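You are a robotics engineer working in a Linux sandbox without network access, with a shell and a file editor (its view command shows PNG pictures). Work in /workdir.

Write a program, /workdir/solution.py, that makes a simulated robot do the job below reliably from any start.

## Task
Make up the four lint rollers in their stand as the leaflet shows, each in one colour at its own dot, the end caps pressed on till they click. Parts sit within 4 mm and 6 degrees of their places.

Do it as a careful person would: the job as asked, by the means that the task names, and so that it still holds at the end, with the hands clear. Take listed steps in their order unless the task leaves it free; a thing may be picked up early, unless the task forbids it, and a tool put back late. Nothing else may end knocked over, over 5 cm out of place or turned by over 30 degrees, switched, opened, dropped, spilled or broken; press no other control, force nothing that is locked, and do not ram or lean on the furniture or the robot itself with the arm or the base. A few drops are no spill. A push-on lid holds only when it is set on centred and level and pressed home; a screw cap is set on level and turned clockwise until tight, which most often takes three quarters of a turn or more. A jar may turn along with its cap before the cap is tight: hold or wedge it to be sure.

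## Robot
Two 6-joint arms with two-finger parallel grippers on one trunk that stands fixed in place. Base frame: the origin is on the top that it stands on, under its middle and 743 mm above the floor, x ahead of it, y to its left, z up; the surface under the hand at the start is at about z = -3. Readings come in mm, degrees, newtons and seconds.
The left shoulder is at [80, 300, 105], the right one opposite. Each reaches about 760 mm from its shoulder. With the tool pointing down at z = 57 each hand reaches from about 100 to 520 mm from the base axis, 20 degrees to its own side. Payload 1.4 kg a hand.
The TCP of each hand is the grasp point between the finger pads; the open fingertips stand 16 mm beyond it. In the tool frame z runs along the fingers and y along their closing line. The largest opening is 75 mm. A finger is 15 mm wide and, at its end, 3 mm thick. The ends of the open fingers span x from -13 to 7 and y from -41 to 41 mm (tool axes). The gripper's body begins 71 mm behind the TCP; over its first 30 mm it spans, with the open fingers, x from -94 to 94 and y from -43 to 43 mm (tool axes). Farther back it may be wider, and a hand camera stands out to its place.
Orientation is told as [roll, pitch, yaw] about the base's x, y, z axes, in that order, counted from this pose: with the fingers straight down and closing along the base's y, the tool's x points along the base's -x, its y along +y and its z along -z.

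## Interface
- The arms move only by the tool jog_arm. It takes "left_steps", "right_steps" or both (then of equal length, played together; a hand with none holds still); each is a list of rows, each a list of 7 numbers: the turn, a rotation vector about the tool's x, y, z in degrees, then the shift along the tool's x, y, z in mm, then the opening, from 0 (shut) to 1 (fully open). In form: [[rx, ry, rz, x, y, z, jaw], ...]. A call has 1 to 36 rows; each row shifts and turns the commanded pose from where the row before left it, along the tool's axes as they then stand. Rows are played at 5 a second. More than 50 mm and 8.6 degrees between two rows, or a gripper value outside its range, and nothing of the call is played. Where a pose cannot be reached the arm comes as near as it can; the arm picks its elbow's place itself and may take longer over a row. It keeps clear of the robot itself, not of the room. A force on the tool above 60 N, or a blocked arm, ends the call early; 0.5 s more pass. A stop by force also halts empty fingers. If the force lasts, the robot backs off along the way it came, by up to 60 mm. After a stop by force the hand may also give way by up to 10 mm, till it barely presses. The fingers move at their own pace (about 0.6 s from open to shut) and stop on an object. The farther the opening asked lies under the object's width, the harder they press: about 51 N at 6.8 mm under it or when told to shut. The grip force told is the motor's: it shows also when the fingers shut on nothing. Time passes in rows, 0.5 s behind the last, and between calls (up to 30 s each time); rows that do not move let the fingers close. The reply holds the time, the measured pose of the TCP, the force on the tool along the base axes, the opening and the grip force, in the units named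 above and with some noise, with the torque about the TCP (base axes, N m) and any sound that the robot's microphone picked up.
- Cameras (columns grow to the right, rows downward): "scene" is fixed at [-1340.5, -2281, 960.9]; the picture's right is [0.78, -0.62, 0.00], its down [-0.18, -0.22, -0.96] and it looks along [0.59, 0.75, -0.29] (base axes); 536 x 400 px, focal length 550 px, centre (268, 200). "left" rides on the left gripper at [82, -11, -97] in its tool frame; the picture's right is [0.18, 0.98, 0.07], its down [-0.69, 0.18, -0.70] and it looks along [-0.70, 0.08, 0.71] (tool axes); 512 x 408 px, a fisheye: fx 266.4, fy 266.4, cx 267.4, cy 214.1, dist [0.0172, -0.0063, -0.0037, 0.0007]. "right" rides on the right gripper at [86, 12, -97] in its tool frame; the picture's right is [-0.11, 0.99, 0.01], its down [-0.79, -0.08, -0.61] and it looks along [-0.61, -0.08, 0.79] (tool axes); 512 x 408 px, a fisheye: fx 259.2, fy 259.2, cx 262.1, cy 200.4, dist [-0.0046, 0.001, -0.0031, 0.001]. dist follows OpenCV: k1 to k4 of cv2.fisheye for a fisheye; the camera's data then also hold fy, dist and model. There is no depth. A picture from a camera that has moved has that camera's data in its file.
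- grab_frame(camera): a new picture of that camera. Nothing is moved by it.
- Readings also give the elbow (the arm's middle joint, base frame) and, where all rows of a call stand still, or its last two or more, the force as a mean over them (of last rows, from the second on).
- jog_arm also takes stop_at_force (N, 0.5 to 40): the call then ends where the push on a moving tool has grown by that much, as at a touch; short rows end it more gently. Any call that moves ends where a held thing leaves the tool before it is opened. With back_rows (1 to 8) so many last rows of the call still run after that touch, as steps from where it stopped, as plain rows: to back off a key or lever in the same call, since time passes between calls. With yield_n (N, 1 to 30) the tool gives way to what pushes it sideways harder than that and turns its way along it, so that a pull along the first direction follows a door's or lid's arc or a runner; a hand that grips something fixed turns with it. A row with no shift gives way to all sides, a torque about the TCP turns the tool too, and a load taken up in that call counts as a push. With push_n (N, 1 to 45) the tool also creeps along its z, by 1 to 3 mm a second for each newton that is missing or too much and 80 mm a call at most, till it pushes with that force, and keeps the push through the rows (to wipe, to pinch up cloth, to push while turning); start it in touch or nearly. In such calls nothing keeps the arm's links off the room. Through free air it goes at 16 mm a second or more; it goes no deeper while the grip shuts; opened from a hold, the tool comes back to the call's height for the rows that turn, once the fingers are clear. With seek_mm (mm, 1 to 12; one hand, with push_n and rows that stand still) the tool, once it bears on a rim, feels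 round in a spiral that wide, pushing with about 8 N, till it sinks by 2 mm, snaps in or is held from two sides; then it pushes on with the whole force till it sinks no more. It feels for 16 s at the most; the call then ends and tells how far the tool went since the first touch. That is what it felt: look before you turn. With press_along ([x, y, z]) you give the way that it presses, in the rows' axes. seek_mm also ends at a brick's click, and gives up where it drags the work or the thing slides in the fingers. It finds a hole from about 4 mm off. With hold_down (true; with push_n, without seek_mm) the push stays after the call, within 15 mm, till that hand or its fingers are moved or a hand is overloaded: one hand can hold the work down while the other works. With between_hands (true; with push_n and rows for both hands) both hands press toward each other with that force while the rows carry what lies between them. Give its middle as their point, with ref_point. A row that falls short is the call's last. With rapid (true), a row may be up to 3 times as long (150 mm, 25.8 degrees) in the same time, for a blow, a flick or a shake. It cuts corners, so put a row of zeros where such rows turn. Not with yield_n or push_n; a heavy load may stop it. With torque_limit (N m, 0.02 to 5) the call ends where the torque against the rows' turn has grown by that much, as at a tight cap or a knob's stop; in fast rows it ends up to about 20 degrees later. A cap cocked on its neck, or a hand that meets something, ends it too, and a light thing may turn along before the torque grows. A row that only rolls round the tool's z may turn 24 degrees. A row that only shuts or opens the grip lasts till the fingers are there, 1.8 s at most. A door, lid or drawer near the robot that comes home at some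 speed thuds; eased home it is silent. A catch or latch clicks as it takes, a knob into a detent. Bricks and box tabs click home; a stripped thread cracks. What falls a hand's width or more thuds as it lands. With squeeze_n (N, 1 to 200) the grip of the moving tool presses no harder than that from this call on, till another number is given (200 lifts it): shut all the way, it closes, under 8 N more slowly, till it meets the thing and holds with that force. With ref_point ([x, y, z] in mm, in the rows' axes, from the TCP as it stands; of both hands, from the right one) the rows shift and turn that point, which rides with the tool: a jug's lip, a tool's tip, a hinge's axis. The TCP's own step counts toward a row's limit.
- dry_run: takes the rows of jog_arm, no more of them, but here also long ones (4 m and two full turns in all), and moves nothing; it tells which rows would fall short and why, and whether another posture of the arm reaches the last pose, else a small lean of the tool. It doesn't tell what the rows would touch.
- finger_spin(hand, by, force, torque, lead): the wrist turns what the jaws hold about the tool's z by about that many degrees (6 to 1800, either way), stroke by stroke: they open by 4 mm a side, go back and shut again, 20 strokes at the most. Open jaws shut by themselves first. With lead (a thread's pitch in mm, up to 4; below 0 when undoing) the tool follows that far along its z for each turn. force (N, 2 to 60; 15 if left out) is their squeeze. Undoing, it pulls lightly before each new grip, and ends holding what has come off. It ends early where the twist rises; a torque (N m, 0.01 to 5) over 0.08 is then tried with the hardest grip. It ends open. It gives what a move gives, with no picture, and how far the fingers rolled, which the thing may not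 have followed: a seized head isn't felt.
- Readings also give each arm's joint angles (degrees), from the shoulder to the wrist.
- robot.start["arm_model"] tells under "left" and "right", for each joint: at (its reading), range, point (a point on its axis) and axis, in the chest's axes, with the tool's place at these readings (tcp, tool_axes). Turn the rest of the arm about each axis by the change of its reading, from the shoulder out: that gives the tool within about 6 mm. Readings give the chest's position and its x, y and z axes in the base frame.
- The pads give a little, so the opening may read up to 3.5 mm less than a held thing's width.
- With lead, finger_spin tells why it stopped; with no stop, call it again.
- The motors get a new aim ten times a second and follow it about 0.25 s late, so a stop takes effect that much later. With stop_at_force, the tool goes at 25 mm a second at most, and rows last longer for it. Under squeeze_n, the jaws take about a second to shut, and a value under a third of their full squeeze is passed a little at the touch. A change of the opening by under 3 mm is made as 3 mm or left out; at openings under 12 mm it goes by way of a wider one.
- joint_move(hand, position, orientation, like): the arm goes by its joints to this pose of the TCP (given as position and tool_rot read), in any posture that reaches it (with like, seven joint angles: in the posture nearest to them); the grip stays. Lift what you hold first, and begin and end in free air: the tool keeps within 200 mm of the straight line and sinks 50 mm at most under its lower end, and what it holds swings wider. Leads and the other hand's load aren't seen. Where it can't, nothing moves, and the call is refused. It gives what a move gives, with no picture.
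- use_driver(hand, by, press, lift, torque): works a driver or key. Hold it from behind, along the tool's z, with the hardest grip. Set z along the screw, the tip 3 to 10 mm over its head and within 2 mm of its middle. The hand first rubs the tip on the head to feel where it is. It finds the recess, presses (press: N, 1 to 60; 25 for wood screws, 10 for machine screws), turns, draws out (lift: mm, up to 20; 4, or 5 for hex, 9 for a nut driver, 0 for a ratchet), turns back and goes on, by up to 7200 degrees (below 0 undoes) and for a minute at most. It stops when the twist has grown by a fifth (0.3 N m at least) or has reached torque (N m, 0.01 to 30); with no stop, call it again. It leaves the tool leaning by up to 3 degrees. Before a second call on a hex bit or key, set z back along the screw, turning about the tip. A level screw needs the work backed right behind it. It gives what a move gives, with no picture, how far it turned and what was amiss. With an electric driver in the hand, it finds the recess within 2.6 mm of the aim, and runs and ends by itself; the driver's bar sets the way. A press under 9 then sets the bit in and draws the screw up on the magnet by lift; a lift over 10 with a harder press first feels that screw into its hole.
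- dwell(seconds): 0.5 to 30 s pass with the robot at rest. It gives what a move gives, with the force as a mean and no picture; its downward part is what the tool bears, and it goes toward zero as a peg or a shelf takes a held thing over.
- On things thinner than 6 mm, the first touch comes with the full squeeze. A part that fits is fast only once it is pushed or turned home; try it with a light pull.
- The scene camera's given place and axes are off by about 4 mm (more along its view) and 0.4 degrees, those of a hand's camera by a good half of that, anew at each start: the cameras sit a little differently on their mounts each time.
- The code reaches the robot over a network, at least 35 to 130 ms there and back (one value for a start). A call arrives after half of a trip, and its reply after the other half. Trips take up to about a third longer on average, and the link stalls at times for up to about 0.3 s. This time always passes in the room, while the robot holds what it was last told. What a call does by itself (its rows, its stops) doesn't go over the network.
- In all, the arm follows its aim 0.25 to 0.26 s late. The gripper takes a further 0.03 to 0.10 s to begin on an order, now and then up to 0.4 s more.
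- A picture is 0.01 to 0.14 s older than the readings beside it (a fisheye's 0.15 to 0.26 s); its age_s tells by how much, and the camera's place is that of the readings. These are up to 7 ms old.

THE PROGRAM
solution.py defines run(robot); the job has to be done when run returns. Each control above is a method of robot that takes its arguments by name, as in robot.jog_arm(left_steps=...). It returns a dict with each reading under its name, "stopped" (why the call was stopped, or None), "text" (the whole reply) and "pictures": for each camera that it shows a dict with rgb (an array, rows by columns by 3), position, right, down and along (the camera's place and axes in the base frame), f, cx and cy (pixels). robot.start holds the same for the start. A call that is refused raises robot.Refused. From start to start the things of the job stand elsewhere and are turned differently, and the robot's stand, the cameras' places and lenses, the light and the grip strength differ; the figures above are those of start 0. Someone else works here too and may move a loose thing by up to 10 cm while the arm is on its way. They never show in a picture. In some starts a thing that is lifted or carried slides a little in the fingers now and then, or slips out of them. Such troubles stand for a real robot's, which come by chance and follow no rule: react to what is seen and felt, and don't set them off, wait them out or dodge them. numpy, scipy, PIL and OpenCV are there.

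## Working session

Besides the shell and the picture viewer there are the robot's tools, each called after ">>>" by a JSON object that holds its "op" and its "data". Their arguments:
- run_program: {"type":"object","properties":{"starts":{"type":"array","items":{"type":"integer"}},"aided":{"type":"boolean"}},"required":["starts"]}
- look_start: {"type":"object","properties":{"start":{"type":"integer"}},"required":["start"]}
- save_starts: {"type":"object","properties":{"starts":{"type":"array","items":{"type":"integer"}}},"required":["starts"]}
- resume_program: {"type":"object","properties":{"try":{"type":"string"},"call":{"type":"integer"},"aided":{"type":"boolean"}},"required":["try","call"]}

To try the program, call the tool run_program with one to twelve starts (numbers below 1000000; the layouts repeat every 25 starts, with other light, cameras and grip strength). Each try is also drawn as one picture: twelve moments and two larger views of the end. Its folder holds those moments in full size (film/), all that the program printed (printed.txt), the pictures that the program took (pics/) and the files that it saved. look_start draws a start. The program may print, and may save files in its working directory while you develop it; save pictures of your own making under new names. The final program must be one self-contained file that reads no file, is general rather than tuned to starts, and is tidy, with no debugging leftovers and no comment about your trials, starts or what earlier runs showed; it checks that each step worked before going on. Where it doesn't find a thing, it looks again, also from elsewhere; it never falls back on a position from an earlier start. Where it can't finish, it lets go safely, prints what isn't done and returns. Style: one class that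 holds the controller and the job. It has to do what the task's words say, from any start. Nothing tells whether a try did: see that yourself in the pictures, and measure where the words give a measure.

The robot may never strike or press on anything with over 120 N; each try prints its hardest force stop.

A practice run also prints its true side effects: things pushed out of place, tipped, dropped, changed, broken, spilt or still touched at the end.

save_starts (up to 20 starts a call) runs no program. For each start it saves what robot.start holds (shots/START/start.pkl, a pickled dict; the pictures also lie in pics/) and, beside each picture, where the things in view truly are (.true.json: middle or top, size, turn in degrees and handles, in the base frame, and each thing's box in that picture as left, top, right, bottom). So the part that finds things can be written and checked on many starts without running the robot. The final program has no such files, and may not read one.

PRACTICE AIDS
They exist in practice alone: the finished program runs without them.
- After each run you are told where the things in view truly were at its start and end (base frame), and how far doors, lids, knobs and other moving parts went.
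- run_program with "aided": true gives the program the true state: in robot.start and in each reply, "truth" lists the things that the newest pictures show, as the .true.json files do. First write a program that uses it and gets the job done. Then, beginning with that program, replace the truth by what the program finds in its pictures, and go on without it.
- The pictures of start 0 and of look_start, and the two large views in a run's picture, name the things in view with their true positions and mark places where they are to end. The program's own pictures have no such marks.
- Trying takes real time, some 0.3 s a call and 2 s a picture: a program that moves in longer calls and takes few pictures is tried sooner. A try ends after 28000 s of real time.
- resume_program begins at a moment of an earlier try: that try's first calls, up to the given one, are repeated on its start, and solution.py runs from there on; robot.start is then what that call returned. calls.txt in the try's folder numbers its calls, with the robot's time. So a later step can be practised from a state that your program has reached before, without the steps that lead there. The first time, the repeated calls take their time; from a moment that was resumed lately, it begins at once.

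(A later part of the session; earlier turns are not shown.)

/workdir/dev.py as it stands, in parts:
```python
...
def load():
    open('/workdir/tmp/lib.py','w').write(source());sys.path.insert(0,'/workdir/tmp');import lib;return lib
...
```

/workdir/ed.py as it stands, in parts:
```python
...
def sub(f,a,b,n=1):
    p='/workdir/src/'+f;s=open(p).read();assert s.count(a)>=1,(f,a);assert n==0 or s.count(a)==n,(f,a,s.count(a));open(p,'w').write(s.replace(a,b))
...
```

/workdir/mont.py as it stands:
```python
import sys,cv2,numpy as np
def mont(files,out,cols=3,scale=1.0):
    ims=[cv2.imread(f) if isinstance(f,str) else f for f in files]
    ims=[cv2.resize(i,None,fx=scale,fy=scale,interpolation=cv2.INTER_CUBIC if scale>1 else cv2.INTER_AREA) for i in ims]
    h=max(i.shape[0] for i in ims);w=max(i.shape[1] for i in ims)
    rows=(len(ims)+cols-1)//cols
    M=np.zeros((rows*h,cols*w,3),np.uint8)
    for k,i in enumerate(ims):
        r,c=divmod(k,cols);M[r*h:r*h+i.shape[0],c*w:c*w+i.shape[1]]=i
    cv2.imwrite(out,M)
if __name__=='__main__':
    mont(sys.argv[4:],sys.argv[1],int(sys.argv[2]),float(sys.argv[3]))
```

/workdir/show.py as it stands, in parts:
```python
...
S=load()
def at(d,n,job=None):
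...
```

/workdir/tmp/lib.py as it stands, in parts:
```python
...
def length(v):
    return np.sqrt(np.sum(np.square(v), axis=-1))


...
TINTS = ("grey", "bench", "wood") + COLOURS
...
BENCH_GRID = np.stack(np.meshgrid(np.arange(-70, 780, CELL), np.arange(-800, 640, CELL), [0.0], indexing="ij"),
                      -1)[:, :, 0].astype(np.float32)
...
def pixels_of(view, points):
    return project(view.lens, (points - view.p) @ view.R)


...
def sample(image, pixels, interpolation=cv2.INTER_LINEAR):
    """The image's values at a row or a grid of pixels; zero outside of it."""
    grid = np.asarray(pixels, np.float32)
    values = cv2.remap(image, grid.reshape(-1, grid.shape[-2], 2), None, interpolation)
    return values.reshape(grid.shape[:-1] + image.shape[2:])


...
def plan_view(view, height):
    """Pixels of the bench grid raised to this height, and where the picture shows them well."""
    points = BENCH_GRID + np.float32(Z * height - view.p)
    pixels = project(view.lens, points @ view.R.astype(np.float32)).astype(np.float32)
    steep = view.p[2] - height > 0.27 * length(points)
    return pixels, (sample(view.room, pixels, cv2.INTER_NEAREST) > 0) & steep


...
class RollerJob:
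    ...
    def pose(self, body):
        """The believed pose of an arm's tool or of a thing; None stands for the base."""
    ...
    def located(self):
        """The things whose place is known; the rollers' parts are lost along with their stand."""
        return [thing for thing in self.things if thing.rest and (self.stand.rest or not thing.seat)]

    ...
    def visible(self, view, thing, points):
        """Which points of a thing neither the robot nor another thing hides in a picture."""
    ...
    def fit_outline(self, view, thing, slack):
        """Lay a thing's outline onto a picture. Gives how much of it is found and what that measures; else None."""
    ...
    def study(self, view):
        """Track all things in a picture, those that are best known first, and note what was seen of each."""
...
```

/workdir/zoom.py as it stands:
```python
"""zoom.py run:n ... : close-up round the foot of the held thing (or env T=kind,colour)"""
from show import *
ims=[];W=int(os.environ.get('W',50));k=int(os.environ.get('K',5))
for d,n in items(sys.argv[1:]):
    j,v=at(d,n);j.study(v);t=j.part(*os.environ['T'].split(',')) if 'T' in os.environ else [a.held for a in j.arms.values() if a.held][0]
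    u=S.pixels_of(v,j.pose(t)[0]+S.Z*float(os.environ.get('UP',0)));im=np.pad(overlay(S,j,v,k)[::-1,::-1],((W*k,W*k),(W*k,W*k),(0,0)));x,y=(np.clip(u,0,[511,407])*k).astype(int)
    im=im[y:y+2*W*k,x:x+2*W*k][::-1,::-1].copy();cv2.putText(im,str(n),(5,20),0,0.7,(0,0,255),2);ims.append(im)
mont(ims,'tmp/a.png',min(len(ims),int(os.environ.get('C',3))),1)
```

View /workdir/tmp/a.png

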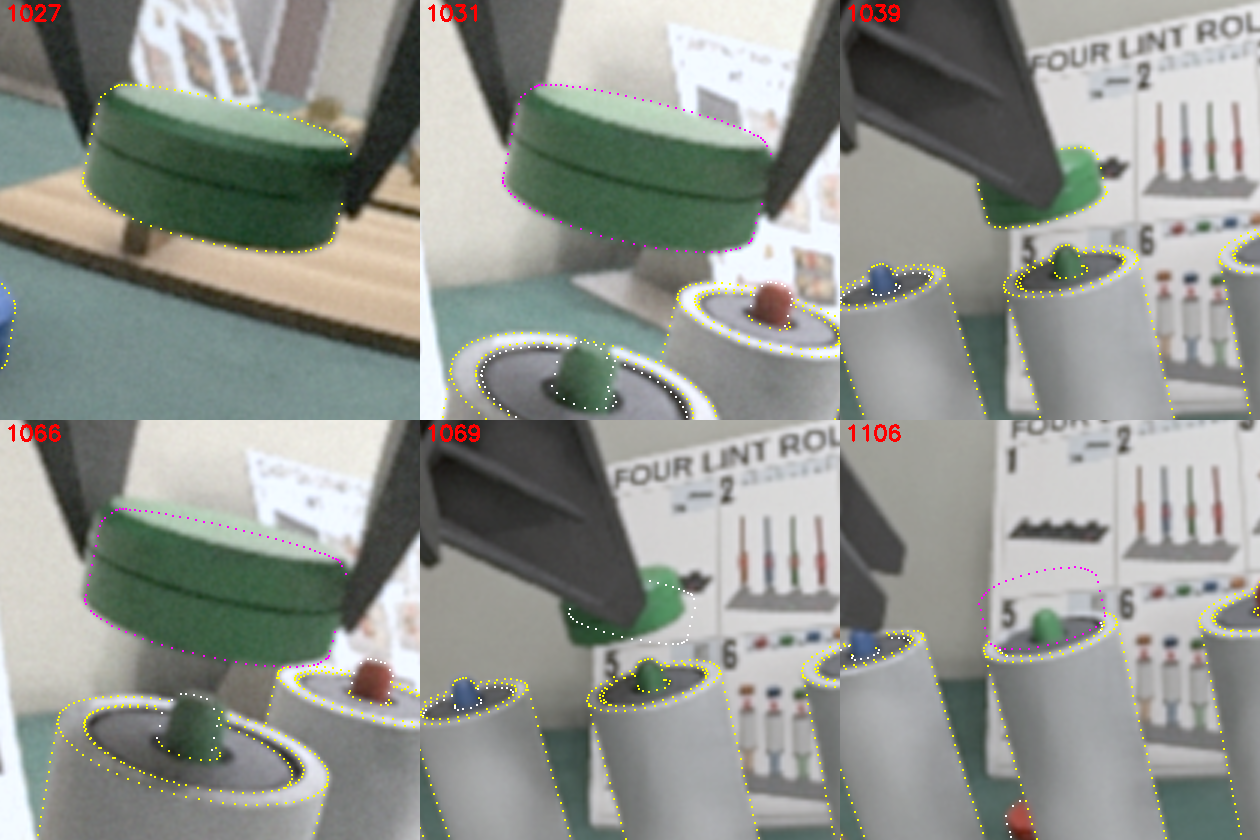

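```bash
cd /workdir && cat src/b_vision.py
```

```text
# ---------------------------------------------------------------------------------------------------- pictures

# How much it counts if a thing of one tint (rows) shows another (columns), as it may in gloss, shade or cast light.
LIKENESS = np.array([[1, 0.25, 0, 0, 0, 0, 0], [0, 1, 0, 0, 0, 0, 0], [0, 0, 1, 0, 0, 0, 0],
                     [0.5, 0, 0.5, 1, 0.4, 0, 0], [0.5, 0, 0.6, 0.5, 1, 0, 0], [0.4, 0.6, 0.4, 0, 0, 1, 0],
                     [0.5, 0.4, 0, 0, 0, 0, 1]])
CELL = 2.0
BENCH_GRID = np.stack(np.meshgrid(np.arange(-70, 780, CELL), np.arange(-800, 640, CELL), [0.0], indexing="ij"),
                      -1)[:, :, 0].astype(np.float32)


def lens_stretch(lens, angle):
    k, square = lens["dist"], angle * angle
    return 1 + square * (k[0] + square * (k[1] + square * (k[2] + square * k[3])))


def project(lens, points):
    """Fisheye pixels of points that are given in the camera's frame."""
    out = np.hypot(points[..., 0], points[..., 1]) + 1e-9
    angle = np.minimum(np.arctan2(out, points[..., 2]), 1.4)
    stretch = angle * lens_stretch(lens, angle) / out
    return points[..., :2] * stretch[..., None] * [lens["f"], lens["fy"]] + [lens["cx"], lens["cy"]]


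def pixel_rays(lens, pixels):
    flat = (np.asarray(pixels, float) - [lens["cx"], lens["cy"]]) / [lens["f"], lens["fy"]]
    angle = out = length(flat)[..., None] + 1e-9
    for _ in range(10):
        angle = out / lens_stretch(lens, angle)
    return np.concatenate([flat * np.sin(angle) / out, np.cos(angle)], -1)


def pixels_of(view, points):
    return project(view.lens, (points - view.p) @ view.R)


def on_level(view, pixels, height):
    """Where the rays through these pixels meet the level plane at this height."""
    rays = pixel_rays(view.lens, pixels) @ view.R.T
    return view.p + rays * ((height - view.p[2]) / np.minimum(rays[..., 2:], -0.01))


def sample(image, pixels, interpolation=cv2.INTER_LINEAR):
    """The image's values at a row or a grid of pixels; zero outside of it."""
    grid = np.asarray(pixels, np.float32)
    values = cv2.remap(image, grid.reshape(-1, grid.shape[-2], 2), None, interpolation)
    return values.reshape(grid.shape[:-1] + image.shape[2:])


def develop(picture, mount, opening, palettes):
    """Balance a picture on the grey of the fingers, name each pixel's tint and mark where the room is seen.

    A palette holds a picture's colour cast and the bench's tone; those of earlier pictures steady this one's.
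    Glossy orange looks like wood: the tints count it as wood, the paints as orange.
    """
    image = picture["rgb"].astype(np.float32)
    gripper = np.zeros(image.shape[:2], np.uint8)
    for corners in gripper_pieces(opening):
        for face in corners[ConvexHull(corners).simplices]:
            border = np.linspace(face, np.roll(face, -1, 0), 8, axis=1).reshape(-1, 3)
            cv2.fillPoly(gripper, [project(picture, (border - mount[0]) @ mount[1]).round().astype(np.int32)], 1)
    rows, columns = np.indices(gripper.shape)
    radius = np.hypot(columns - picture["cx"], rows - picture["cy"]).astype(int)
    brightness = np.bincount(radius.ravel(), image.mean(2).ravel()) / np.maximum(np.bincount(radius.ravel()), 1)
    lit = radius < np.flatnonzero(brightness > 0.3 * brightness[200:240].mean())[-1] - 5
    lit[:3] = lit[-3:] = lit[:, :3] = lit[:, -3:] = False
    smooth = cv2.GaussianBlur(image, (0, 0), 0.9)
    fingers = smooth[(cv2.erode(gripper, np.ones((21, 21))) > 0) & lit]
    palette = Record(cast=np.median((fingers + 1) / (fingers.mean(1, keepdims=True) + 1), 0))
    cast = np.median([each.cast for each in palettes + [palette]], 0)
    tone = np.log(smooth / cast + 4)
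    warm, cold = tone[..., 0] - tone[..., 1], tone[..., 2] - tone[..., 1]
    room = lit & (cv2.dilate(gripper, np.ones((13, 13))) == 0)
    likely = room & (warm < -0.16) & (warm + cold > -0.8) & (cold < 0.15)
    palette.bench = np.vstack([np.column_stack([warm[likely], cold[likely]])[::1000], [-0.28, -0.07]])
    bench = np.median(np.vstack([each.bench for each in palettes + [palette]]), 0)
    hue = np.degrees(np.arctan2(-cold, warm))
    vivid = length(np.diff(np.sqrt(smooth / cast + 3), axis=2))
    vivid /= np.clip(np.median(vivid[likely]), 0.9, 1.7) if likely.sum() > 3000 else 1.2
    tints = np.zeros(gripper.shape, np.uint8)
    for tint, where in (("bench", warm * bench[0] + cold * bench[1] > 0.55 * bench @ bench),
                        ("wood", warm - cold > 0.3),
                        ("red", (np.abs(hue) <= 38) & ((warm > 0.45) | (vivid > 1.9))),
                        ("orange", (hue > 38) & (warm > 0.3) & (warm - cold > 0.88)),
                        ("green", (hue > 110) & (hue < 170) & (vivid > 1.65)),
                        ("green", (warm < -0.3) & (cold < -0.22) & (warm + cold < min(bench.sum() - 0.36, -0.78))),
                        ("blue", (hue < -100) & (hue > -170) & ((cold > 0.3) | (vivid > 1.6)))):
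        tints[where] = TINTS.index(tint)
    paints = np.where((tints == TINTS.index("wood")) & (vivid > 1.5), np.uint8(TINTS.index("orange")), tints)
    lens = {key: picture[key] for key in ("f", "fy", "cx", "cy", "dist")}
    return Record(lens=lens, image=image / cast, tints=tints, paints=paints, vivid=vivid, lit=lit.astype(np.uint8),
                  room=room.astype(np.uint8), dark=float(np.median(fingers)), palette=palette)


def edge_candidates(view, edge, reach):
    """For each outline point, the offsets along its normal of the likeliest edges, and how good they are."""
    steps = np.arange(-reach - 3, reach + 3.1, 0.5)
    line = edge.pixels[:, None] + steps[:, None] * edge.normals[:, None]
    along = edge.normals[:, None, ::-1] * [1, -1]
    colours = cv2.blur(sum(sample(view.image, line + k * along) for k in (-1.2, 0, 1.2)) / 3, (3, 1))
    change = np.roll(colours, -2, 1) - np.roll(colours, 2, 1)
    slope = length(change - 0.55 * change.mean(2, keepdims=True))
    contrast = slope / (colours.mean(2) + 12)
    own = LIKENESS[edge.tints[:, None], sample(view.paints, line, cv2.INTER_NEAREST)]
    inside = np.maximum(np.roll(own, 4, 1), np.roll(own, 6, 1))
    outside = np.minimum(np.roll(own, -4, 1), np.roll(own, -5, 1)) == 1
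    vivid = sample(view.vivid, line)
    doubt = np.where(edge.tints[:, None] == TINTS.index("grey"), np.where(edge.creases, 1.0, 0.7)[:, None],
                     np.roll(vivid, -5, 1) < 0.75 * np.roll(vivid, 5, 1))
    before, after = np.roll(slope, 1, 1), np.roll(slope, -1, 1)
    peak = (slope >= before) & (slope > after) & (contrast > 0.05) & (np.abs(steps) <= reach)
    merit = peak * inside * np.where(outside, doubt, 1) * contrast / (contrast + 0.12)
    offsets = steps + 0.25 * (after - before) / np.maximum(2 * slope - before - after, 1e-6)
    best = np.argsort(-merit, 1)[:, :4]
    merit = np.take_along_axis(merit, best, 1)
    return np.where(merit > 0, np.take_along_axis(offsets, best, 1), 0), merit


def own_paint(view, edge, offsets=0):
    """Which points of an outline, moved outward by the offsets, have the thing's own paint just inside."""
    inward = np.subtract(offsets, [[1.5], [3]])[..., None] * edge.normals
    return (sample(view.paints, edge.pixels + inward, cv2.INTER_NEAREST) == edge.tints).any(0)


def match_edges(jacobian, offsets, merit, starts, widths):
    """The change, in standard deviations, that lays the outline best onto the edges, and each point's edge."""
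    change = starts
    for width in widths:
        miss = offsets - (change @ jacobian.T)[..., None]
        fit = merit * np.exp(-0.5 * (miss / width) ** 2)
        weights = fit.max(2)
        chosen = offsets[np.arange(len(offsets)), fit.argmax(2)]
        weighted = jacobian.T * (4 * weights / width ** 2)[:, None]
        change = np.linalg.solve(weighted @ jacobian + np.eye(starts.shape[1]), weighted @ chosen[..., None])[..., 0]
    best = np.argmax(weights.sum(1) - 0.1 * np.sum(change ** 2, 1))
    return change[best], chosen[best], weights[best]


def round_blobs(view):
    """The whole, roundish patches of each colour in a picture."""
    blobs = []
    inner = cv2.erode(view.room, np.ones((5, 5)))
    brightness = cv2.GaussianBlur(view.image.max(2), (0, 0), 0.8)
    for colour in COLOURS:
        mask = cv2.morphologyEx((view.paints == TINTS.index(colour)).astype(np.uint8), cv2.MORPH_OPEN, np.ones((3, 3)))
        for border in cv2.findContours(mask, cv2.RETR_EXTERNAL, cv2.CHAIN_APPROX_NONE)[0]:
            pixels = border[:, 0]
            if cv2.contourArea(border) < 40 or not inner[pixels[:, 1], pixels[:, 0]].all():
                continue
            centre, axes, angle = cv2.fitEllipse(border)
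            shape = turn(2, angle)[:2, :2] * axes / 2
            if min(axes) < 0.35 * max(axes) or np.std(length((pixels - centre) @ np.linalg.inv(shape).T)) > 0.075:
                continue
            disc = np.mgrid[-0.4:0.41:0.05, -0.4:0.41:0.05].reshape(2, -1).T @ shape.T + centre
            middle = sample(brightness, disc)
            blobs.append(Record(view=view, colour=colour, centre=np.array(centre), border=pixels,
                                holed=middle.min() < 0.62 * np.percentile(middle, 75)))
    return blobs


def name_blob(blob, bench):
    """Which kind of part a blob is, judged by its size on the bench, and where its middle lies; else None."""
    for kind in ["ring"] if blob.holed else ["cap", "dot"]:
        height = bench + PROFILES[kind][:, 1].mean()
        middle = on_level(blob.view, blob.centre, height)
        sight = unit(middle - blob.view.p)
        width = np.ptp(on_level(blob.view, blob.border, height) @ unit(np.cross(sight, Z)))
        if sight[2] < -0.42 and 0.72 < width / (2 * RADIUS[kind]) < 1.3:
            return kind, middle
    return None


def gather_blobs(blobs, bench, tolerance):
    """For each kind and colour, the groups of blobs that the pictures place alike, the best attested first."""
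    sightings, groups = {}, {}
    for blob in blobs:
        named = name_blob(blob, bench)
        if named:
            sightings.setdefault((named[0], blob.colour), []).append((blob, named[1]))
    for key, seen in sightings.items():
        places = np.array([place for _, place in seen])
        votes = np.array([unit(place - blob.view.p)[2] ** 2 for blob, place in seen])
        near, groups[key] = length(places[:, None] - places) < tolerance, []
        while votes.any() and len(groups[key]) < 5:
            members = np.flatnonzero(near[np.argmax(near @ votes)] & (votes > 0))
            groups[key].append(Record(blobs=[seen[i][0] for i in members], place=np.median(places[members], 0)))
            votes[members] = 0
    return groups


def row_of_dots(groups):
    """The four dots, in the order of the colours, that stand in the most even row of the right length; else None."""
    rows = []
    for choice in product(*[groups.get(("dot", colour), []) for colour in COLOURS]):
        dots = np.array([group.place for group in choice])
        steps = np.diff(dots[np.argsort(dots @ (dots[1] - dots[0]))], axis=0)
        unevenness = length(steps - steps.mean(0)).max()
        if unevenness < 8 and abs(length(steps.mean(0)) / SOCKET_PITCH - 1) < 0.2:
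            rows.append((unevenness, dots))
    return min(rows, key=lambda row: row[0])[1] if rows else None


def plan_view(view, height):
    """Pixels of the bench grid raised to this height, and where the picture shows them well."""
    points = BENCH_GRID + np.float32(Z * height - view.p)
    pixels = project(view.lens, points @ view.R.astype(np.float32)).astype(np.float32)
    steep = view.p[2] - height > 0.27 * length(points)
    return pixels, (sample(view.room, pixels, cv2.INTER_NEAREST) > 0) & steep


def tint_shares(views, height):
    """For each cell at this height, the share of the pictures that show each tint there, and how many show it."""
    counts = np.zeros((len(TINTS),) + BENCH_GRID.shape[:2], np.float32)
    for view in views:
        pixels, seen = plan_view(view, height)
        counts += (sample(view.tints, pixels, cv2.INTER_NEAREST) == np.arange(len(TINTS))[:, None, None]) & seen
    total = counts.sum(0)
    return dict(zip(TINTS, counts / np.maximum(total, 1))), total


def lying_handle(share, scale):
    """Foot and direction of the patch that is most like a handle in a map of one colour's share; else None."""
    feet = BENCH_GRID[(cv2.blur(share, (5, 5)) > 0.4) & (np.indices(share.shape).sum(0) % 2 == 0)][:3000, None]
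    frames, score = turn(2, np.arange(0, 360, 1.5)), np.zeros((len(feet), 1))
    if not len(feet):
        return None
    probes = [(-6, 0, -2), (HEIGHT["handle"] + 6, 0, -2)]
    for along in np.linspace(4, HEIGHT["handle"] - 4, 18):
        radius = RADIUS["handle"] if along < GRIP_LENGTH else ROD_RADIUS
        probes += [(along, side * (radius - 4.5 * weight), weight) for side in (1, -1) for weight in (1, -1)]
    for along, across, weight in probes:
        cells = (feet + frames @ [along, across, 0] * scale - BENCH_GRID[0, 0])[..., 1::-1] / CELL
        score = score + weight / 36 * sample(share, cells)
    foot, heading = np.unravel_index(score.argmax(), score.shape)
    return (feet[foot, 0].astype(float), frames[heading, :, 0]) if score.max() > 0.35 else None


def upright_tubes(views, bench, scale):
    """Likely places of upright cores and refills, best first: their rims coincide when seen at their own height."""
    top = bench + HEIGHT["core"] * scale
    slopes, count = np.zeros((2,) + BENCH_GRID.shape[:2], np.float32), 0
    for view in views:
        pixels, seen = plan_view(view, top)
        slope = np.array(np.gradient(sample(np.log(view.image.mean(2) + 8), pixels)))
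        slopes += seen * slope / (np.hypot(*slope) + 0.06)
        count = count + seen
    slopes /= count + 0.7
    grey = np.min([cv2.blur(np.where(seen > 0, shares["grey"], 0.8).astype(np.float32), (9, 9))
                   for shares, seen in (tint_shares(views, height) for height in (top - 5, (top + bench) / 2))], 0)
    offsets = np.mgrid[-15:16, -15:16] * CELL
    distance = np.hypot(*offsets) + 1e-9

    def rim(radius):
        band = np.exp(-0.5 * ((distance - radius * scale) / 1.3) ** 2)
        return sum(cv2.filter2D(slopes[i], -1, band * offsets[i] / distance / band.sum()) for i in (0, 1))

    scores = {"core": rim(PROFILES["core"][0, 0]), "refill": (rim(PROFILES["refill"][0, 0] - 0.7)
                                                                - rim(RADIUS["refill"] + 0.7)) / 1.5}
    found = []
    for kind, score in scores.items():
        score = score * (grey > 0.75)
        for cell in np.argwhere((score > 0.15) & (score == cv2.dilate(score, np.ones((15, 15))))):
            found.append((score[tuple(cell)], kind, BENCH_GRID[tuple(cell)] + Z * bench))
    return [(kind, place) for _, kind, place in sorted(found, key=lambda entry: -entry[0])]


def lying_tubes(views, kind, bench, scale):
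    """Likely feet and directions of a core or refill that has fallen over, best first: grey patches of its size."""
    radius, half = RADIUS[kind] * scale, HEIGHT[kind] * scale / 2
    shares, seen = tint_shares(views, bench + radius)
    grey = np.where(seen > 0, shares["grey"] ** 2, 0.5).astype(np.float32)
    frames, scores = turn(2, np.arange(0, 180, 6)), []
    for frame in frames:
        along, across = np.abs(np.tensordot(frame[:2, :2].T, np.mgrid[-35:36, -35:36] * CELL, 1))
        outside = np.maximum(along - half, across - radius)
        body, border = outside < 0, np.abs(outside - 6) < 4
        scores.append(cv2.filter2D(grey, -1, body / body.sum() - border / border.sum()))
    score, heading = np.max(scores, 0), np.argmax(scores, 0)
    cells = map(tuple, np.argwhere((score > 0.3) & (score == cv2.dilate(score, np.ones((15, 15))))))
    return [(BENCH_GRID[cell] + Z * (bench + radius) - half * frames[heading[cell], :, 0], frames[heading[cell], :, 0])
            for cell in sorted(cells, key=lambda cell: -score[cell])[:6]]


def leaflet_boxes(views, bench, tubes):
    """Boxes round the leaflets that lean back behind the work, from the straight edges where they meet the bench."""
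    paper, bare = np.zeros((2,) + BENCH_GRID.shape[:2])
    for view in views:
        pixels, seen = plan_view(view, bench)
        free = np.ones_like(view.room)
        for tube in tubes:
            rims = [tube + turn(2, np.arange(0, 360, 30)) @ [28, 0, height] for height in (0, 55, 110)]
            cv2.fillConvexPoly(free, cv2.convexHull(pixels_of(view, np.vstack(rims)).astype(np.int32)), 0)
        seen &= sample(free, pixels, cv2.INTER_NEAREST) > 0
        tints = sample(view.tints, pixels, cv2.INTER_NEAREST)
        paper += seen & (tints == TINTS.index("grey")) & (sample(view.image.mean(2), pixels) > 2 * view.dark)
        bare += seen & (tints == TINTS.index("bench"))
    bare, paper = bare > 0.25 * paper, paper > 4 * bare
    front = BENCH_GRID[paper & np.roll(paper, -3, 0) & ~np.roll(paper, 1, 0) & np.roll(bare, 4, 0)].astype(float)
    front = front[front[:, 0] > 330]
    boxes = []
    while len(front) > 25:
        normals = turn(2, np.arange(-35, 35.1, 0.5)) @ X
        depths = (normals @ front.T / 2).astype(int) + 400
        votes = np.array([np.convolve(np.bincount(row, minlength=1200), np.ones(3), "same") for row in depths])
        i, depth = np.unravel_index(votes.argmax(), votes.shape)
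        if votes[i, depth] < 25:
            break
        normal, along = normals[i], np.cross(Z, normals[i])
        on_line = front[np.abs(depths[i] - depth) <= 1]
        front = front[np.abs(depths[i] - depth) > 5]
        origin = normal * np.mean(on_line @ normal)
        spots = np.arange(-900, 700, 4.0)
        behind = origin + 12 * normal + spots[:, None] * along
        gaps = spots[sample(cv2.blur(bare.astype(np.float32), (5, 5)),
                            (behind - BENCH_GRID[0, 0])[:, 1::-1] / CELL) > 0.6]
        gaps = np.r_[spots[0], gaps, spots[-1]]
        for k in np.flatnonzero(np.histogram(on_line @ along, gaps)[0] >= 12):
            R = np.column_stack([normal, along, Z]) @ turn(1, 31)
            half = np.array([60, (gaps[k + 1] - gaps[k]) / 2, 175])
            boxes.append((origin + Z * bench + along * (gaps[k] + half[1]) + R @ (half * [1, 0, 1]), R, half))
    return boxes
```

```bash
cd /workdir && cat > t68.py <<'E'
"""collect tones just inside the outlines of well-fitted coloured things, and of the bench/other pixels"""
from show import *
out=[]
for d in sorted(glob.glob('/workdir/runs/02[468]_*'))[int(sys.argv[1])::2]:
  fs=sorted(glob.glob(d+'/v*.pkl'))
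  if '028_start14' in d: fs=fs[:70]
  for f in fs[:300:7]:
    n=int(f[-8:-4]);j,v=at(d,n);j.study(v)
    sm=cv2.GaussianBlur(v.image,(0,0),0.9);tone=np.log(sm+4);F=np.dstack([tone[...,0]-tone[...,1],tone[...,2]-tone[...,1],v.vivid,sm.mean(2),v.paints]).astype(np.float32)
    bench=np.median(np.vstack([e.bench for e in v.arm.palettes+[v.palette]]),0)
    for t in j.located():
        if t.kind=='stand' or t.missed>2: continue
        r=S.length(j.pose(t)[0]-v.p)<420 and j.fit_outline(v,t,0.3)
        if r and r.found.mean()>0.6 and r.count>20:
            e=r.edge;out.append((d[-11:],n,v.arm.hand,t.colour,t.kind,t.rest,bench,S.sample(F,e.pixels-3*e.normals,cv2.INTER_NEAREST)[r.found],r.support,r.found.mean()))
    px,seen=S.plan_view(v,j.bench)
    bare=pickle.load(open(sorted(glob.glob(d+'/c*.pkl'))[0],'rb'))['bare'] if f==fs[0] else bare
    m=(seen&(cv2.erode(bare,np.ones((15,15)))>0.7))[::12,::12];P=S.BENCH_GRID[::12,::12][m]+S.Z*j.bench
    if len(P)>5:
        P=P[j.visible(v,None,P.astype(float))]
        if len(P)>5: out.append((d[-11:],n,v.arm.hand,'bench','','',bench,S.sample(F,S.pixels_of(v,P),cv2.INTER_NEAREST),1,1))
pickle.dump(out,open('tmp/paint%s.pkl'%sys.argv[1],'wb'))
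E
export OMP_NUM_THREADS=1; (timeout 570 python t68.py 0 &  timeout 570 python t68.py 1; wait); ls -la tmp/paint*
```

```text
-rw-r--r-- 1 agent agent 4230147 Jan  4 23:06 tmp/paint0.pkl
-rw-r--r-- 1 agent agent 3173149 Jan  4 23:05 tmp/paint1.pkl
```

```bash
cd /workdir; cat > t69.py <<'E'
import pickle,numpy as np,cv2
np.set_printoptions(precision=2,suppress=True,linewidth=200)
o=pickle.load(open('/workdir/tmp/paint0.pkl','rb'))+pickle.load(open('/workdir/tmp/paint1.pkl','rb'))
T=("grey", "bench", "wood","red", "orange", "green", "blue")
if __name__=='__main__':
  for c in T[3:]+T[:1]:
    x=[(np.mean(r[7][:,4]==T.index(c)),r) for r in o if r[3]==c];print(c,len(x),np.percentile([a for a,_ in x],[1,3,10,25,50]))
    for a,r in sorted(x,key=lambda x:x[0])[:40:8]: print('   %.2f'%a,r[:6],r[6],np.median(r[7],0))
  im=np.zeros((600,600,3),np.uint8)
  for c,col in (('bench',(160,160,0)),('grey',(200,200,200)),('green',(0,255,0)),('blue',(255,60,0))):
    f=np.vstack([np.c_[r[7][:,:2]-r[6]*0,r[7][:,2:]] for r in o if r[3]==c]);h=np.histogram2d(f[:,1],f[:,0],150,[[-1,1],[-1.4,.6]])[0];h=np.clip(np.log1p(h)/np.log1p(h.max()),0,1)
    im=np.maximum(im,cv2.resize((h[...,None]*col).astype(np.uint8),(600,600),interpolation=0))
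  cv2.line(im,(420,0),(420,600),(0,0,255));cv2.line(im,(0,300),(600,300),(0,0,255));cv2.imwrite('/workdir/tmp/a.png',im)
E
python t69.py
```

```text
red 522 [0.49 0.59 0.88 0.98 1.  ]
   0.29 ('028_start15', 526, 'right', 'red', 'handle', 'socketed') [-0.23 -0.13] [-0.02 -0.37  1.82 65.89  3.  ]
   0.54 ('/028_start1', 396, 'left', 'red', 'ring', 'held') [-0.26 -0.08] [ 0.59 -0.11  1.99 57.55  3.  ]
   0.59 ('026_start11', 499, 'right', 'red', 'ring', 'held') [-0.34 -0.03] [ 0.69 -0.27  1.9  48.61  3.  ]
   0.66 ('/028_start9', 1205, 'right', 'red', 'cap', 'held') [-0.29 -0.05] [ 0.79 -0.14  2.23 63.47  3.  ]
   0.73 ('026_start10', 879, 'right', 'red', 'cap', 'threaded') [-0.23 -0.09] [ 0.74 -0.15  2.71 49.9   3.  ]
orange 593 [0.44 0.54 0.77 0.96 1.  ]
   0.21 ('028_start17', 773, 'left', 'orange', 'ring', 'threaded') [-0.31 -0.05] [ 0.12 -0.23  0.7  55.99  2.  ]
   0.46 ('028_start17', 216, 'right', 'orange', 'handle', 'socketed') [-0.33 -0.04] [  0.63  -0.48   2.88 101.25   3.  ]
   0.54 ('028_start17', 773, 'left', 'orange', 'handle', 'socketed') [-0.31 -0.05] [ 0.44 -0.34  1.52 46.27  4.  ]
   0.57 ('026_start11', 556, 'right', 'orange', 'ring', 'threaded') [-0.34 -0.03] [ 0.44 -0.65  1.76 29.34  4.  ]
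   0.64 ('028_start15', 134, 'left', 'orange', 'handle', 'held') [-0.22 -0.1 ] [ 0.38 -0.51  1.58 43.04  4.  ]
green 502 [0.33 0.47 0.73 0.92 1.  ]
   0.00 ('/028_start9', 1027, 'left', 'green', 'ring', 'threaded') [-0.26 -0.04] [-0.1  -0.1   0.54 96.36  0.  ]
   0.37 ('/028_start9', 1027, 'left', 'green', 'cap', 'held') [-0.26 -0.04] [-0.33 -0.3   1.52 59.52  1.  ]
   0.47 ('/024_start0', 396, 'right', 'green', 'handle', 'socketed') [-0.34 -0.  ] [-0.36 -0.37  1.5  32.53  1.  ]
   0.54 ('028_start14', 164, 'left', 'green', 'handle', 'lying') [-0.29 -0.05] [-0.26 -0.62  2.16 51.98  5.  ]
   0.59 ('/024_start4', 453, 'right', 'green', 'ring', 'held') [-0.28 -0.11] [-0.42 -0.44  1.7  45.65  5.  ]
blue 594 [0.44 0.53 0.69 0.94 1.  ]
   0.23 ('/024_start0', 509, 'left', 'blue', 'ring', 'threaded') [-0.28 -0.03] [-0.3   0.23  1.07 34.43  1.  ]
   0.45 ('/024_start4', 1076, 'left', 'blue', 'ring', 'threaded') [-0.26 -0.1 ] [-0.19  0.28  1.11 61.61  0.  ]
   0.52 ('/028_start1', 638, 'left', 'blue', 'ring', 'threaded') [-0.26 -0.08] [-0.46  0.3   1.51 47.69  6.  ]
   0.58 ('026_start11', 587, 'right', 'blue', 'ring', 'held') [-0.34 -0.03] [-0.22  0.47  1.57 64.04  6.  ]
   0.60 ('/024_start0', 257, 'left', 'blue', 'handle', 'lying') [-0.28 -0.03] [-0.27  0.33  1.45 57.43  6.  ]
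grey 1527 [0.83 0.92 0.96 0.99 1.  ]
   0.60 ('026_start13', 108, 'left', 'grey', 'core', 'standing') [-0.19 -0.05] [-0.05  0.01  0.34 44.13  0.  ]
   0.78 ('/024_start5', 164, 'left', 'grey', 'core', 'standing') [-0.24 -0.07] [-0.08  0.04  0.31 43.45  0.  ]
   0.84 ('028_start14', 188, 'left', 'grey', 'core', 'standing') [-0.29 -0.05] [-0.03  0.04  0.19 58.47  0.  ]
   0.86 ('/026_start5', 207, 'left', 'grey', 'core', 'standing') [-0.23 -0.07] [-0.07  0.04  0.32 55.2   0.  ]
   0.90 ('026_start11', 389, 'left', 'grey', 'core', 'standing') [-0.28 -0.04] [-0.06  0.04  0.24 30.49  0.  ]
```

View /workdir/tmp/a.png

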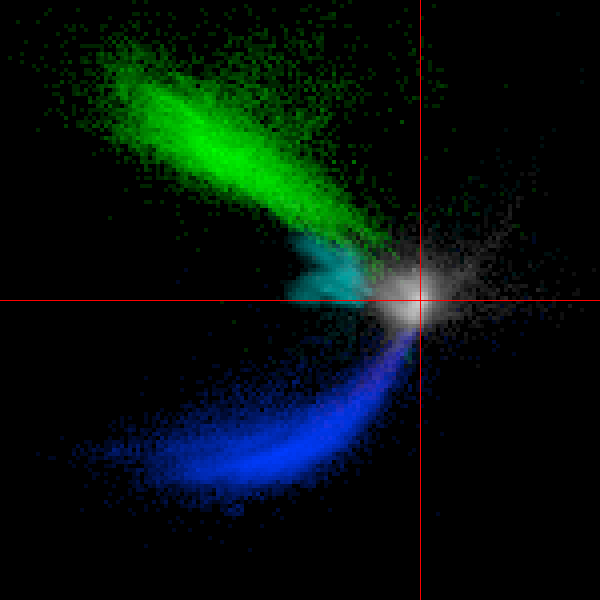

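```bash
cd /workdir && cat > t70.py <<'E'
from t69 import *
def rule(r,g,b):
    w,c,viv,br,p=r[7].T;u=r[6]/np.linalg.norm(r[6]);hue=np.degrees(np.arctan2(-c,w));p=p.copy()
    aside=w*-u[1]+c*u[0]
    p[(p<3)&(hue>110)&(aside>g)]=5;p[(p<3)&(hue<-100)&(c>b)]=6;return p
for g,b in((9,9),(.2,.24),(.16,.2),(.13,.17)):
    for c in('green','blue'): print(g,b,c,np.percentile([np.mean(rule(r,g,b)==T.index(c)) for r in o if r[3]==c],[1,3,10,25]),'false',*[np.percentile([100*np.mean(rule(r,g,b)==T.index(c)) for r in o if r[3]==k and len(r[7])>40],[90,97,99,100]) for k in('bench','grey')])
E
python t70.py
```

```text
9 9 green [0.33 0.47 0.73 0.92] false [0.   1.16 1.99 4.11] [0.   0.   0.08 4.17]
9 9 blue [0.44 0.53 0.69 0.94] false [0.   0.49 0.83 1.96] [0.   0.49 1.67 5.41]
0.2 0.24 green [0.52 0.62 0.8  0.96] false [0.   1.19 1.99 4.11] [0.   0.   0.7  4.17]
0.2 0.24 blue [0.58 0.62 0.83 0.98] false [0.   0.62 0.91 1.96] [ 0.    1.58  3.23 11.11]
0.16 0.2 green [0.6  0.69 0.85 0.97] false [0.   1.2  2.   4.26] [0.   0.   1.79 5.21]
0.16 0.2 blue [0.6  0.68 0.89 1.  ] false [0.   0.89 1.35 3.1 ] [ 0.    2.11  4.63 11.9 ]
0.13 0.17 green [0.64 0.74 0.9  0.99] false [0.45 1.41 2.04 4.26] [0.   0.83 2.29 5.21]
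0.13 0.17 blue [0.61 0.73 0.92 1.  ] false [ 0.58  1.77  5.39 14.  ] [ 0.63  2.54  5.63 13.49]
```

```bash
cd /workdir && cat > e1.py <<'E'
from ed import *
sub('src/b_vision.py','''    paints = np.where((tints == TINTS.index("wood")) & (vivid > 1.5), np.uint8(TINTS.index("orange")), tints)
''','''    paints = tints.copy()
    for tint, where in (("orange", (tints == TINTS.index("wood")) & (vivid > 1.5)),
                        ("green", (hue > 110) & (cold * bench[0] - warm * bench[1] > 0.14 * length(bench))),
                        ("blue", (hue < -100) & (cold > 0.21))):
        paints[where] = TINTS.index(tint)
''')
sub('src/b_vision.py','''    Glossy orange looks like wood: the tints count it as wood, the paints as orange.
''','''    In gloss or shade a colour is hard to tell from wood or the bench: the paints count it, the tints don't.
''')
E
python e1.py; cat ed.py; awk '$1>=231 && $1<=275' runs/028_start15/log.txt | cut -c1-140 | uniq | head -64
```

```text
import re
def sub(f,a,b,n=1):
    p='/workdir/src/'+f;s=open(p).read();assert s.count(a)>=1,(f,a);assert n==0 or s.count(a)==n,(f,a,s.count(a));open(p,'w').write(s.replace(a,b))
def fn(f,name,new):
    p='/workdir/src/'+f;s=open(p).read()
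    m=re.search(r'^( *)(@staticmethod\n *)?def '+name+r'\(.*\n((\1 +.*)?\n)*',s,re.M);assert m,name
    old=m.group(0);tail=old[len(old.rstrip('\n')):]
    open(p,'w').write(s.replace(old,new.strip('\n')+tail if new else ''))
231   look right seen 12 missed
231     over mouth -27.9 [-0.3   0.44]
231  placed -0.5495758425521814 [-0.3   0.44 -0.  ] tilt 0.2
231 MOVE t=305 real=451 bhandle left ('handle', 'blue') merit 3.9 lean 60 h 64 slide 0 [-111.   -9.   10.] [-78.  18.  26. -13. -13.  -9.]
241   look left seen 10 missed
242    glide [178.8 -23.8  76.9] err [-1.  -0.1  0.3] F [-1.3, 2.3, -0.8]
244   look left seen 9 missed
245    glide [185.  -34.2  69.8] err [-0.   0.1  0.6] F [-1.9, 1.2, 0.0]
246  jaws [ 0 35] 25.0 34.5
247    glide [185.8 -36.3 119.3] err [-0.2  0.3 -1.5] F [-0.2, -0.2, -2.3]
249   look left seen 10 missed ('| held', True) [57.    1.18 36.69] [-0.86 -0.03 -0.51]
252   look left seen 9 missed ('| held', True) [57.06  0.86 36.26] [-0.87 -0.02 -0.5 ]
254    glide [ 194.8 -182.9  109.9] err [ 0.1 -0.5  0.8] F [0.6, 0.6, 1.0]
256   look left seen 10 missed ('| held', True) [57.2  0.7 35.8] [-0.87 -0.02 -0.49]
257   look right seen 1 missed ('| held', None) [57.2  0.7 35.8] [-0.87 -0.02 -0.49]
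258    glide [ 198.6 -181.6  111.7] err [-2.6 -0.4 -1.8] F [0.2, -2.9, 0.0]
259    glide [ 194.8 -182.8  103.8] err [1.7 0.5 1.3] F [-0.1, 0.0, 0.5]
259     over mouth 4.2 [1.72 0.4 ]
260    glide [ 198.6 -181.6  111.7] err [-1.6 -1.6 -0.9] F [-0.7, 0.4, -1.8]
261    glide [ 193.9 -183.   103.8] err [ 2.7 -0.5  0.8] F [0.6, -0.1, 1.2]
261     over mouth 3.8 [ 1.97 -1.02]
262    glide [ 198.6 -181.6  111.7] err [-1.4 -1.  -1.6] F [-1.0, 0.7, -2.3]
263    glide [ 193.  -182.5  103.8] err [3.2 1.3 0.7] F [0.0, 0.1, 1.5]
263     over mouth 3.7 [1.57 1.73]
264    glide [ 198.6 -181.6  111.7] err [-1.8 -0.5 -1.5] F [-0.1, -0.5, -2.4]
265    glide [ 192.2 -183.4  103.8] err [ 1.2  0.7 -0. ] F [-0.1, 0.8, 1.3]
265     over mouth 3.0 [-1.44  0.17]
266    glide [ 193.5 -182.7   89.8] err [ 0.7 -1.   6.9] F [-0.1, 1.5, 3.2]
266     over mouth -4.1 [-0.33 -1.82]
267    glide [ 194.8 -182.8  109.8] err [-1.4  0.2 -0.6] F [-0.1, 0.4, -2.9]
269   look left seen 10 missed ('| held', True) [56.88  0.41 36.03] [-0.87 -0.02 -0.49]
271   look left seen 10 missed ('| held', True) [56.89  0.32 35.83] [-0.88 -0.01 -0.48]
272   look right seen 1 missed ('| held', None) [56.89  0.32 35.83] [-0.88 -0.01 -0.48]
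273    glide [ 198.6 -181.4  111.5] err [-0.6 -1.  -0. ] F [1.3, -2.9, -0.6]
274    glide [ 192.2 -183.1  103.6] err [2.7 0.3 1.3] F [0.4, -0.2, 1.6]
274     over mouth 4.4 [ 0.54 -0.6 ]
275    glide [ 195.  -182.8   89.6] err [-0.1 -0.5  7.2] F [-1.3, 3.8, 7.7]
275     over mouth -3.8 [ 0.66 -1.92]Traceback (most recent call last):
  File "/workdir/e1.py", line 2, in <module>
    sub('src/b_vision.py','''    paints = np.where((tints == TINTS.index("wood")) & (vivid > 1.5), np.uint8(TINTS.index("orange")), tints)
    ~~~^^^^^^^^^^^^^^^^^^^^^^^^^^^^^^^^^^^^^^^^^^^^^^^^^^^^^^^^^^^^^^^^^^^^^^^^^^^^^^^^^^^^^^^^^^^^^^^^^^^^^^^^^^^^^^^^^^^^^^^^^^^^^^^^^^^
    ''','''    paints = tints.copy()
    ^^^^^^^^^^^^^^^^^^^^^^^^^^^^^^^^
    ...<3 lines>...
            paints[where] = TINTS.index(tint)
            ^^^^^^^^^^^^^^^^^^^^^^^^^^^^^^^^^
    ''')
    ^^^^
  File "/workdir/ed.py", line 3, in sub
    p='/workdir/src/'+f;s=open(p).read();assert s.count(a)>=1,(f,a);assert n==0 or s.count(a)==n,(f,a,s.count(a));open(p,'w').write(s.replace(a,b))
                          ~~~~^^^
FileNotFoundError: [Errno 2] No such file or directory: '/workdir/src/src/b_vision.py'
```

```bash
cd /workdir && sed -i "s#'src/#'#" e1.py && python e1.py; awk '$1>=275 && $1<=420' runs/028_start15/log.txt | grep "over mouth -" | uniq | cut -c1-60 | tr '\n' ';'; K=1.2 TOP=0 OMP_NUM_THREADS=1 python show.py 028_15:256 257
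```

```text
275     over mouth -3.8 [ 0.66 -1.92];284     over mouth -1.4 [ 1.58 -3.53];293     over mouth -3.8 [ 0.31 -0.5 ];302     over mouth -3.2 [ 0.04 -2.18];311     over mouth -2.5 [ 0.85 -2.69];320     over mouth -4.4 [ 0.04 -1.2 ];322     over mouth -4.2 [ 0.2  -1.22];331     over mouth -3.3 [-0.1  -2.45];340     over mouth -2.9 [ 1.5  -1.41];349     over mouth -3.9 [-0.12 -1.78];358     over mouth -3.9 [ 0.14 -1.97];369     over mouth -4.7 [ 0.56 -1.  ];371     over mouth -4.5 [ 0.18 -1.02];377     over mouth -28.3 [-0.5  -0.08];404     over mouth -9.5 [-0.41  0.42];406     over mouth -9.7 [-0.16  0.38];412     over mouth -27.7 [0.15 0.76];
```

View /workdir/tmp/a.png

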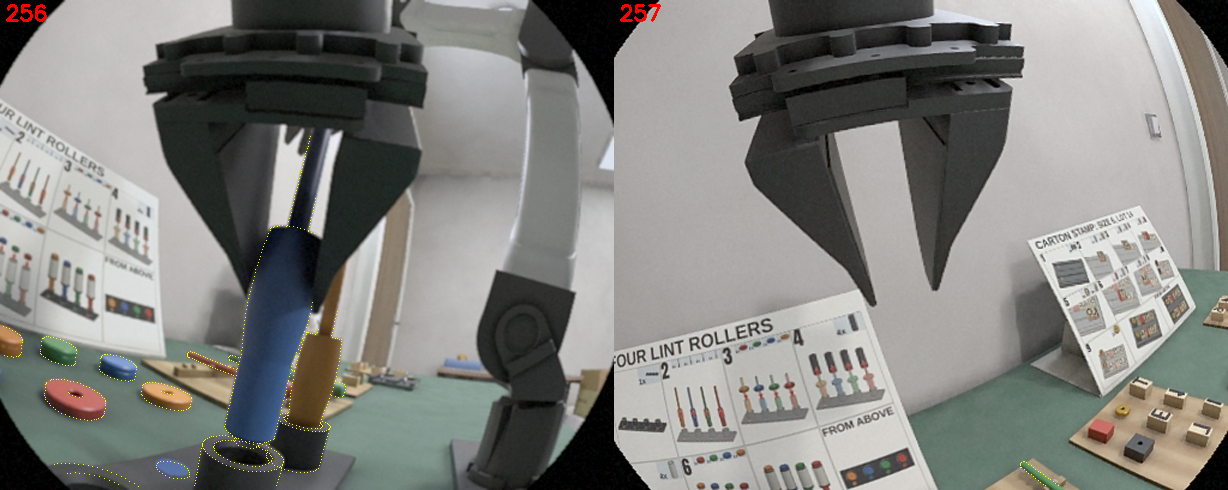

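```bash
cd /workdir && awk '$1>=366 && $1<=377' runs/028_start15/log.txt | cut -c1-130 | uniq; awk '$1>=112 && $1<=190' runs/028_start15/log.txt | grep -E "MOVE|over mouth -" | uniq | cut -c1-130; K=5 W=45 C=3 OMP_NUM_THREADS=1 python zoom.py 028_15:256 321 370
```

```text
366    glide [ 193.2 -182.2  104.1] err [1.  1.3 1.2] F [1.0, 0.2, 1.2]
366     over mouth 4.2 [-0.95  2.43]
367    glide [ 199.  -182.3  112. ] err [-3.3 -0.8 -0.3] F [-0.5, -0.5, -2.7]
368    glide [ 193.9 -182.6  104.1] err [1.3 0.1 1.8] F [0.2, -0.1, 1.3]
368     over mouth 4.8 [0.33 0.47]
369    glide [ 195.4 -182.5   90.1] err [-0.  -0.7  6.2] F [-1.7, 3.0, 4.5]
369     over mouth -4.7 [ 0.56 -1.  ]
370   look left seen 9 missed ('| held', True) [59.84 -1.18 30.6 ] [-0.91  0.01 -0.41]
371   look right seen 1 missed ('| held', None) [59.84 -1.18 30.6 ] [-0.91  0.01 -0.41]
371     over mouth -4.5 [ 0.18 -1.02]
372    glide [ 195.2 -183.1   72.6] err [ 1.6 -6.4 15.5] F [1.0, -1.0, 1.9]
373  jaws [41.15] 41.6 0.1
374    glide [ 182.2 -145.1  100.4] err [ 0.2  0.8 -2.8] F [1.8, -3.0, -0.4]
376   look left seen 11 missed
377   look right seen 1 missed
377     over mouth -28.3 [-0.5  -0.08]
377  placed -0.8949812401539131 [-0.5  -0.08 -0.  ] tilt 1.1
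377 MOVE t=463 real=705 rhandle right ('handle', 'red') merit 3.5 lean 70 h 64 slide 0 [ 239. -407.   18.] [ 90. -21.  68.  -8.  5
112     over mouth -27.4 [-0.34  0.62]
112 MOVE t=144 real=208 ohandle left ('handle', 'orange') merit 4.0 lean 60 h 64 slide 0 [-111.   -9.   11.] [-77.  31.   6.  -8. 
140     over mouth -4.2 [ 0.73 -1.53]
153     over mouth -3.5 [ 1.08 -1.86]
162     over mouth -3.5 [ 0.95 -2.3 ]
173     over mouth -3.8 [ 0.9  -2.03]
186     over mouth -10.1 [-1.   -1.62]
188     over mouth -9.8 [-0.48 -1.45]
```

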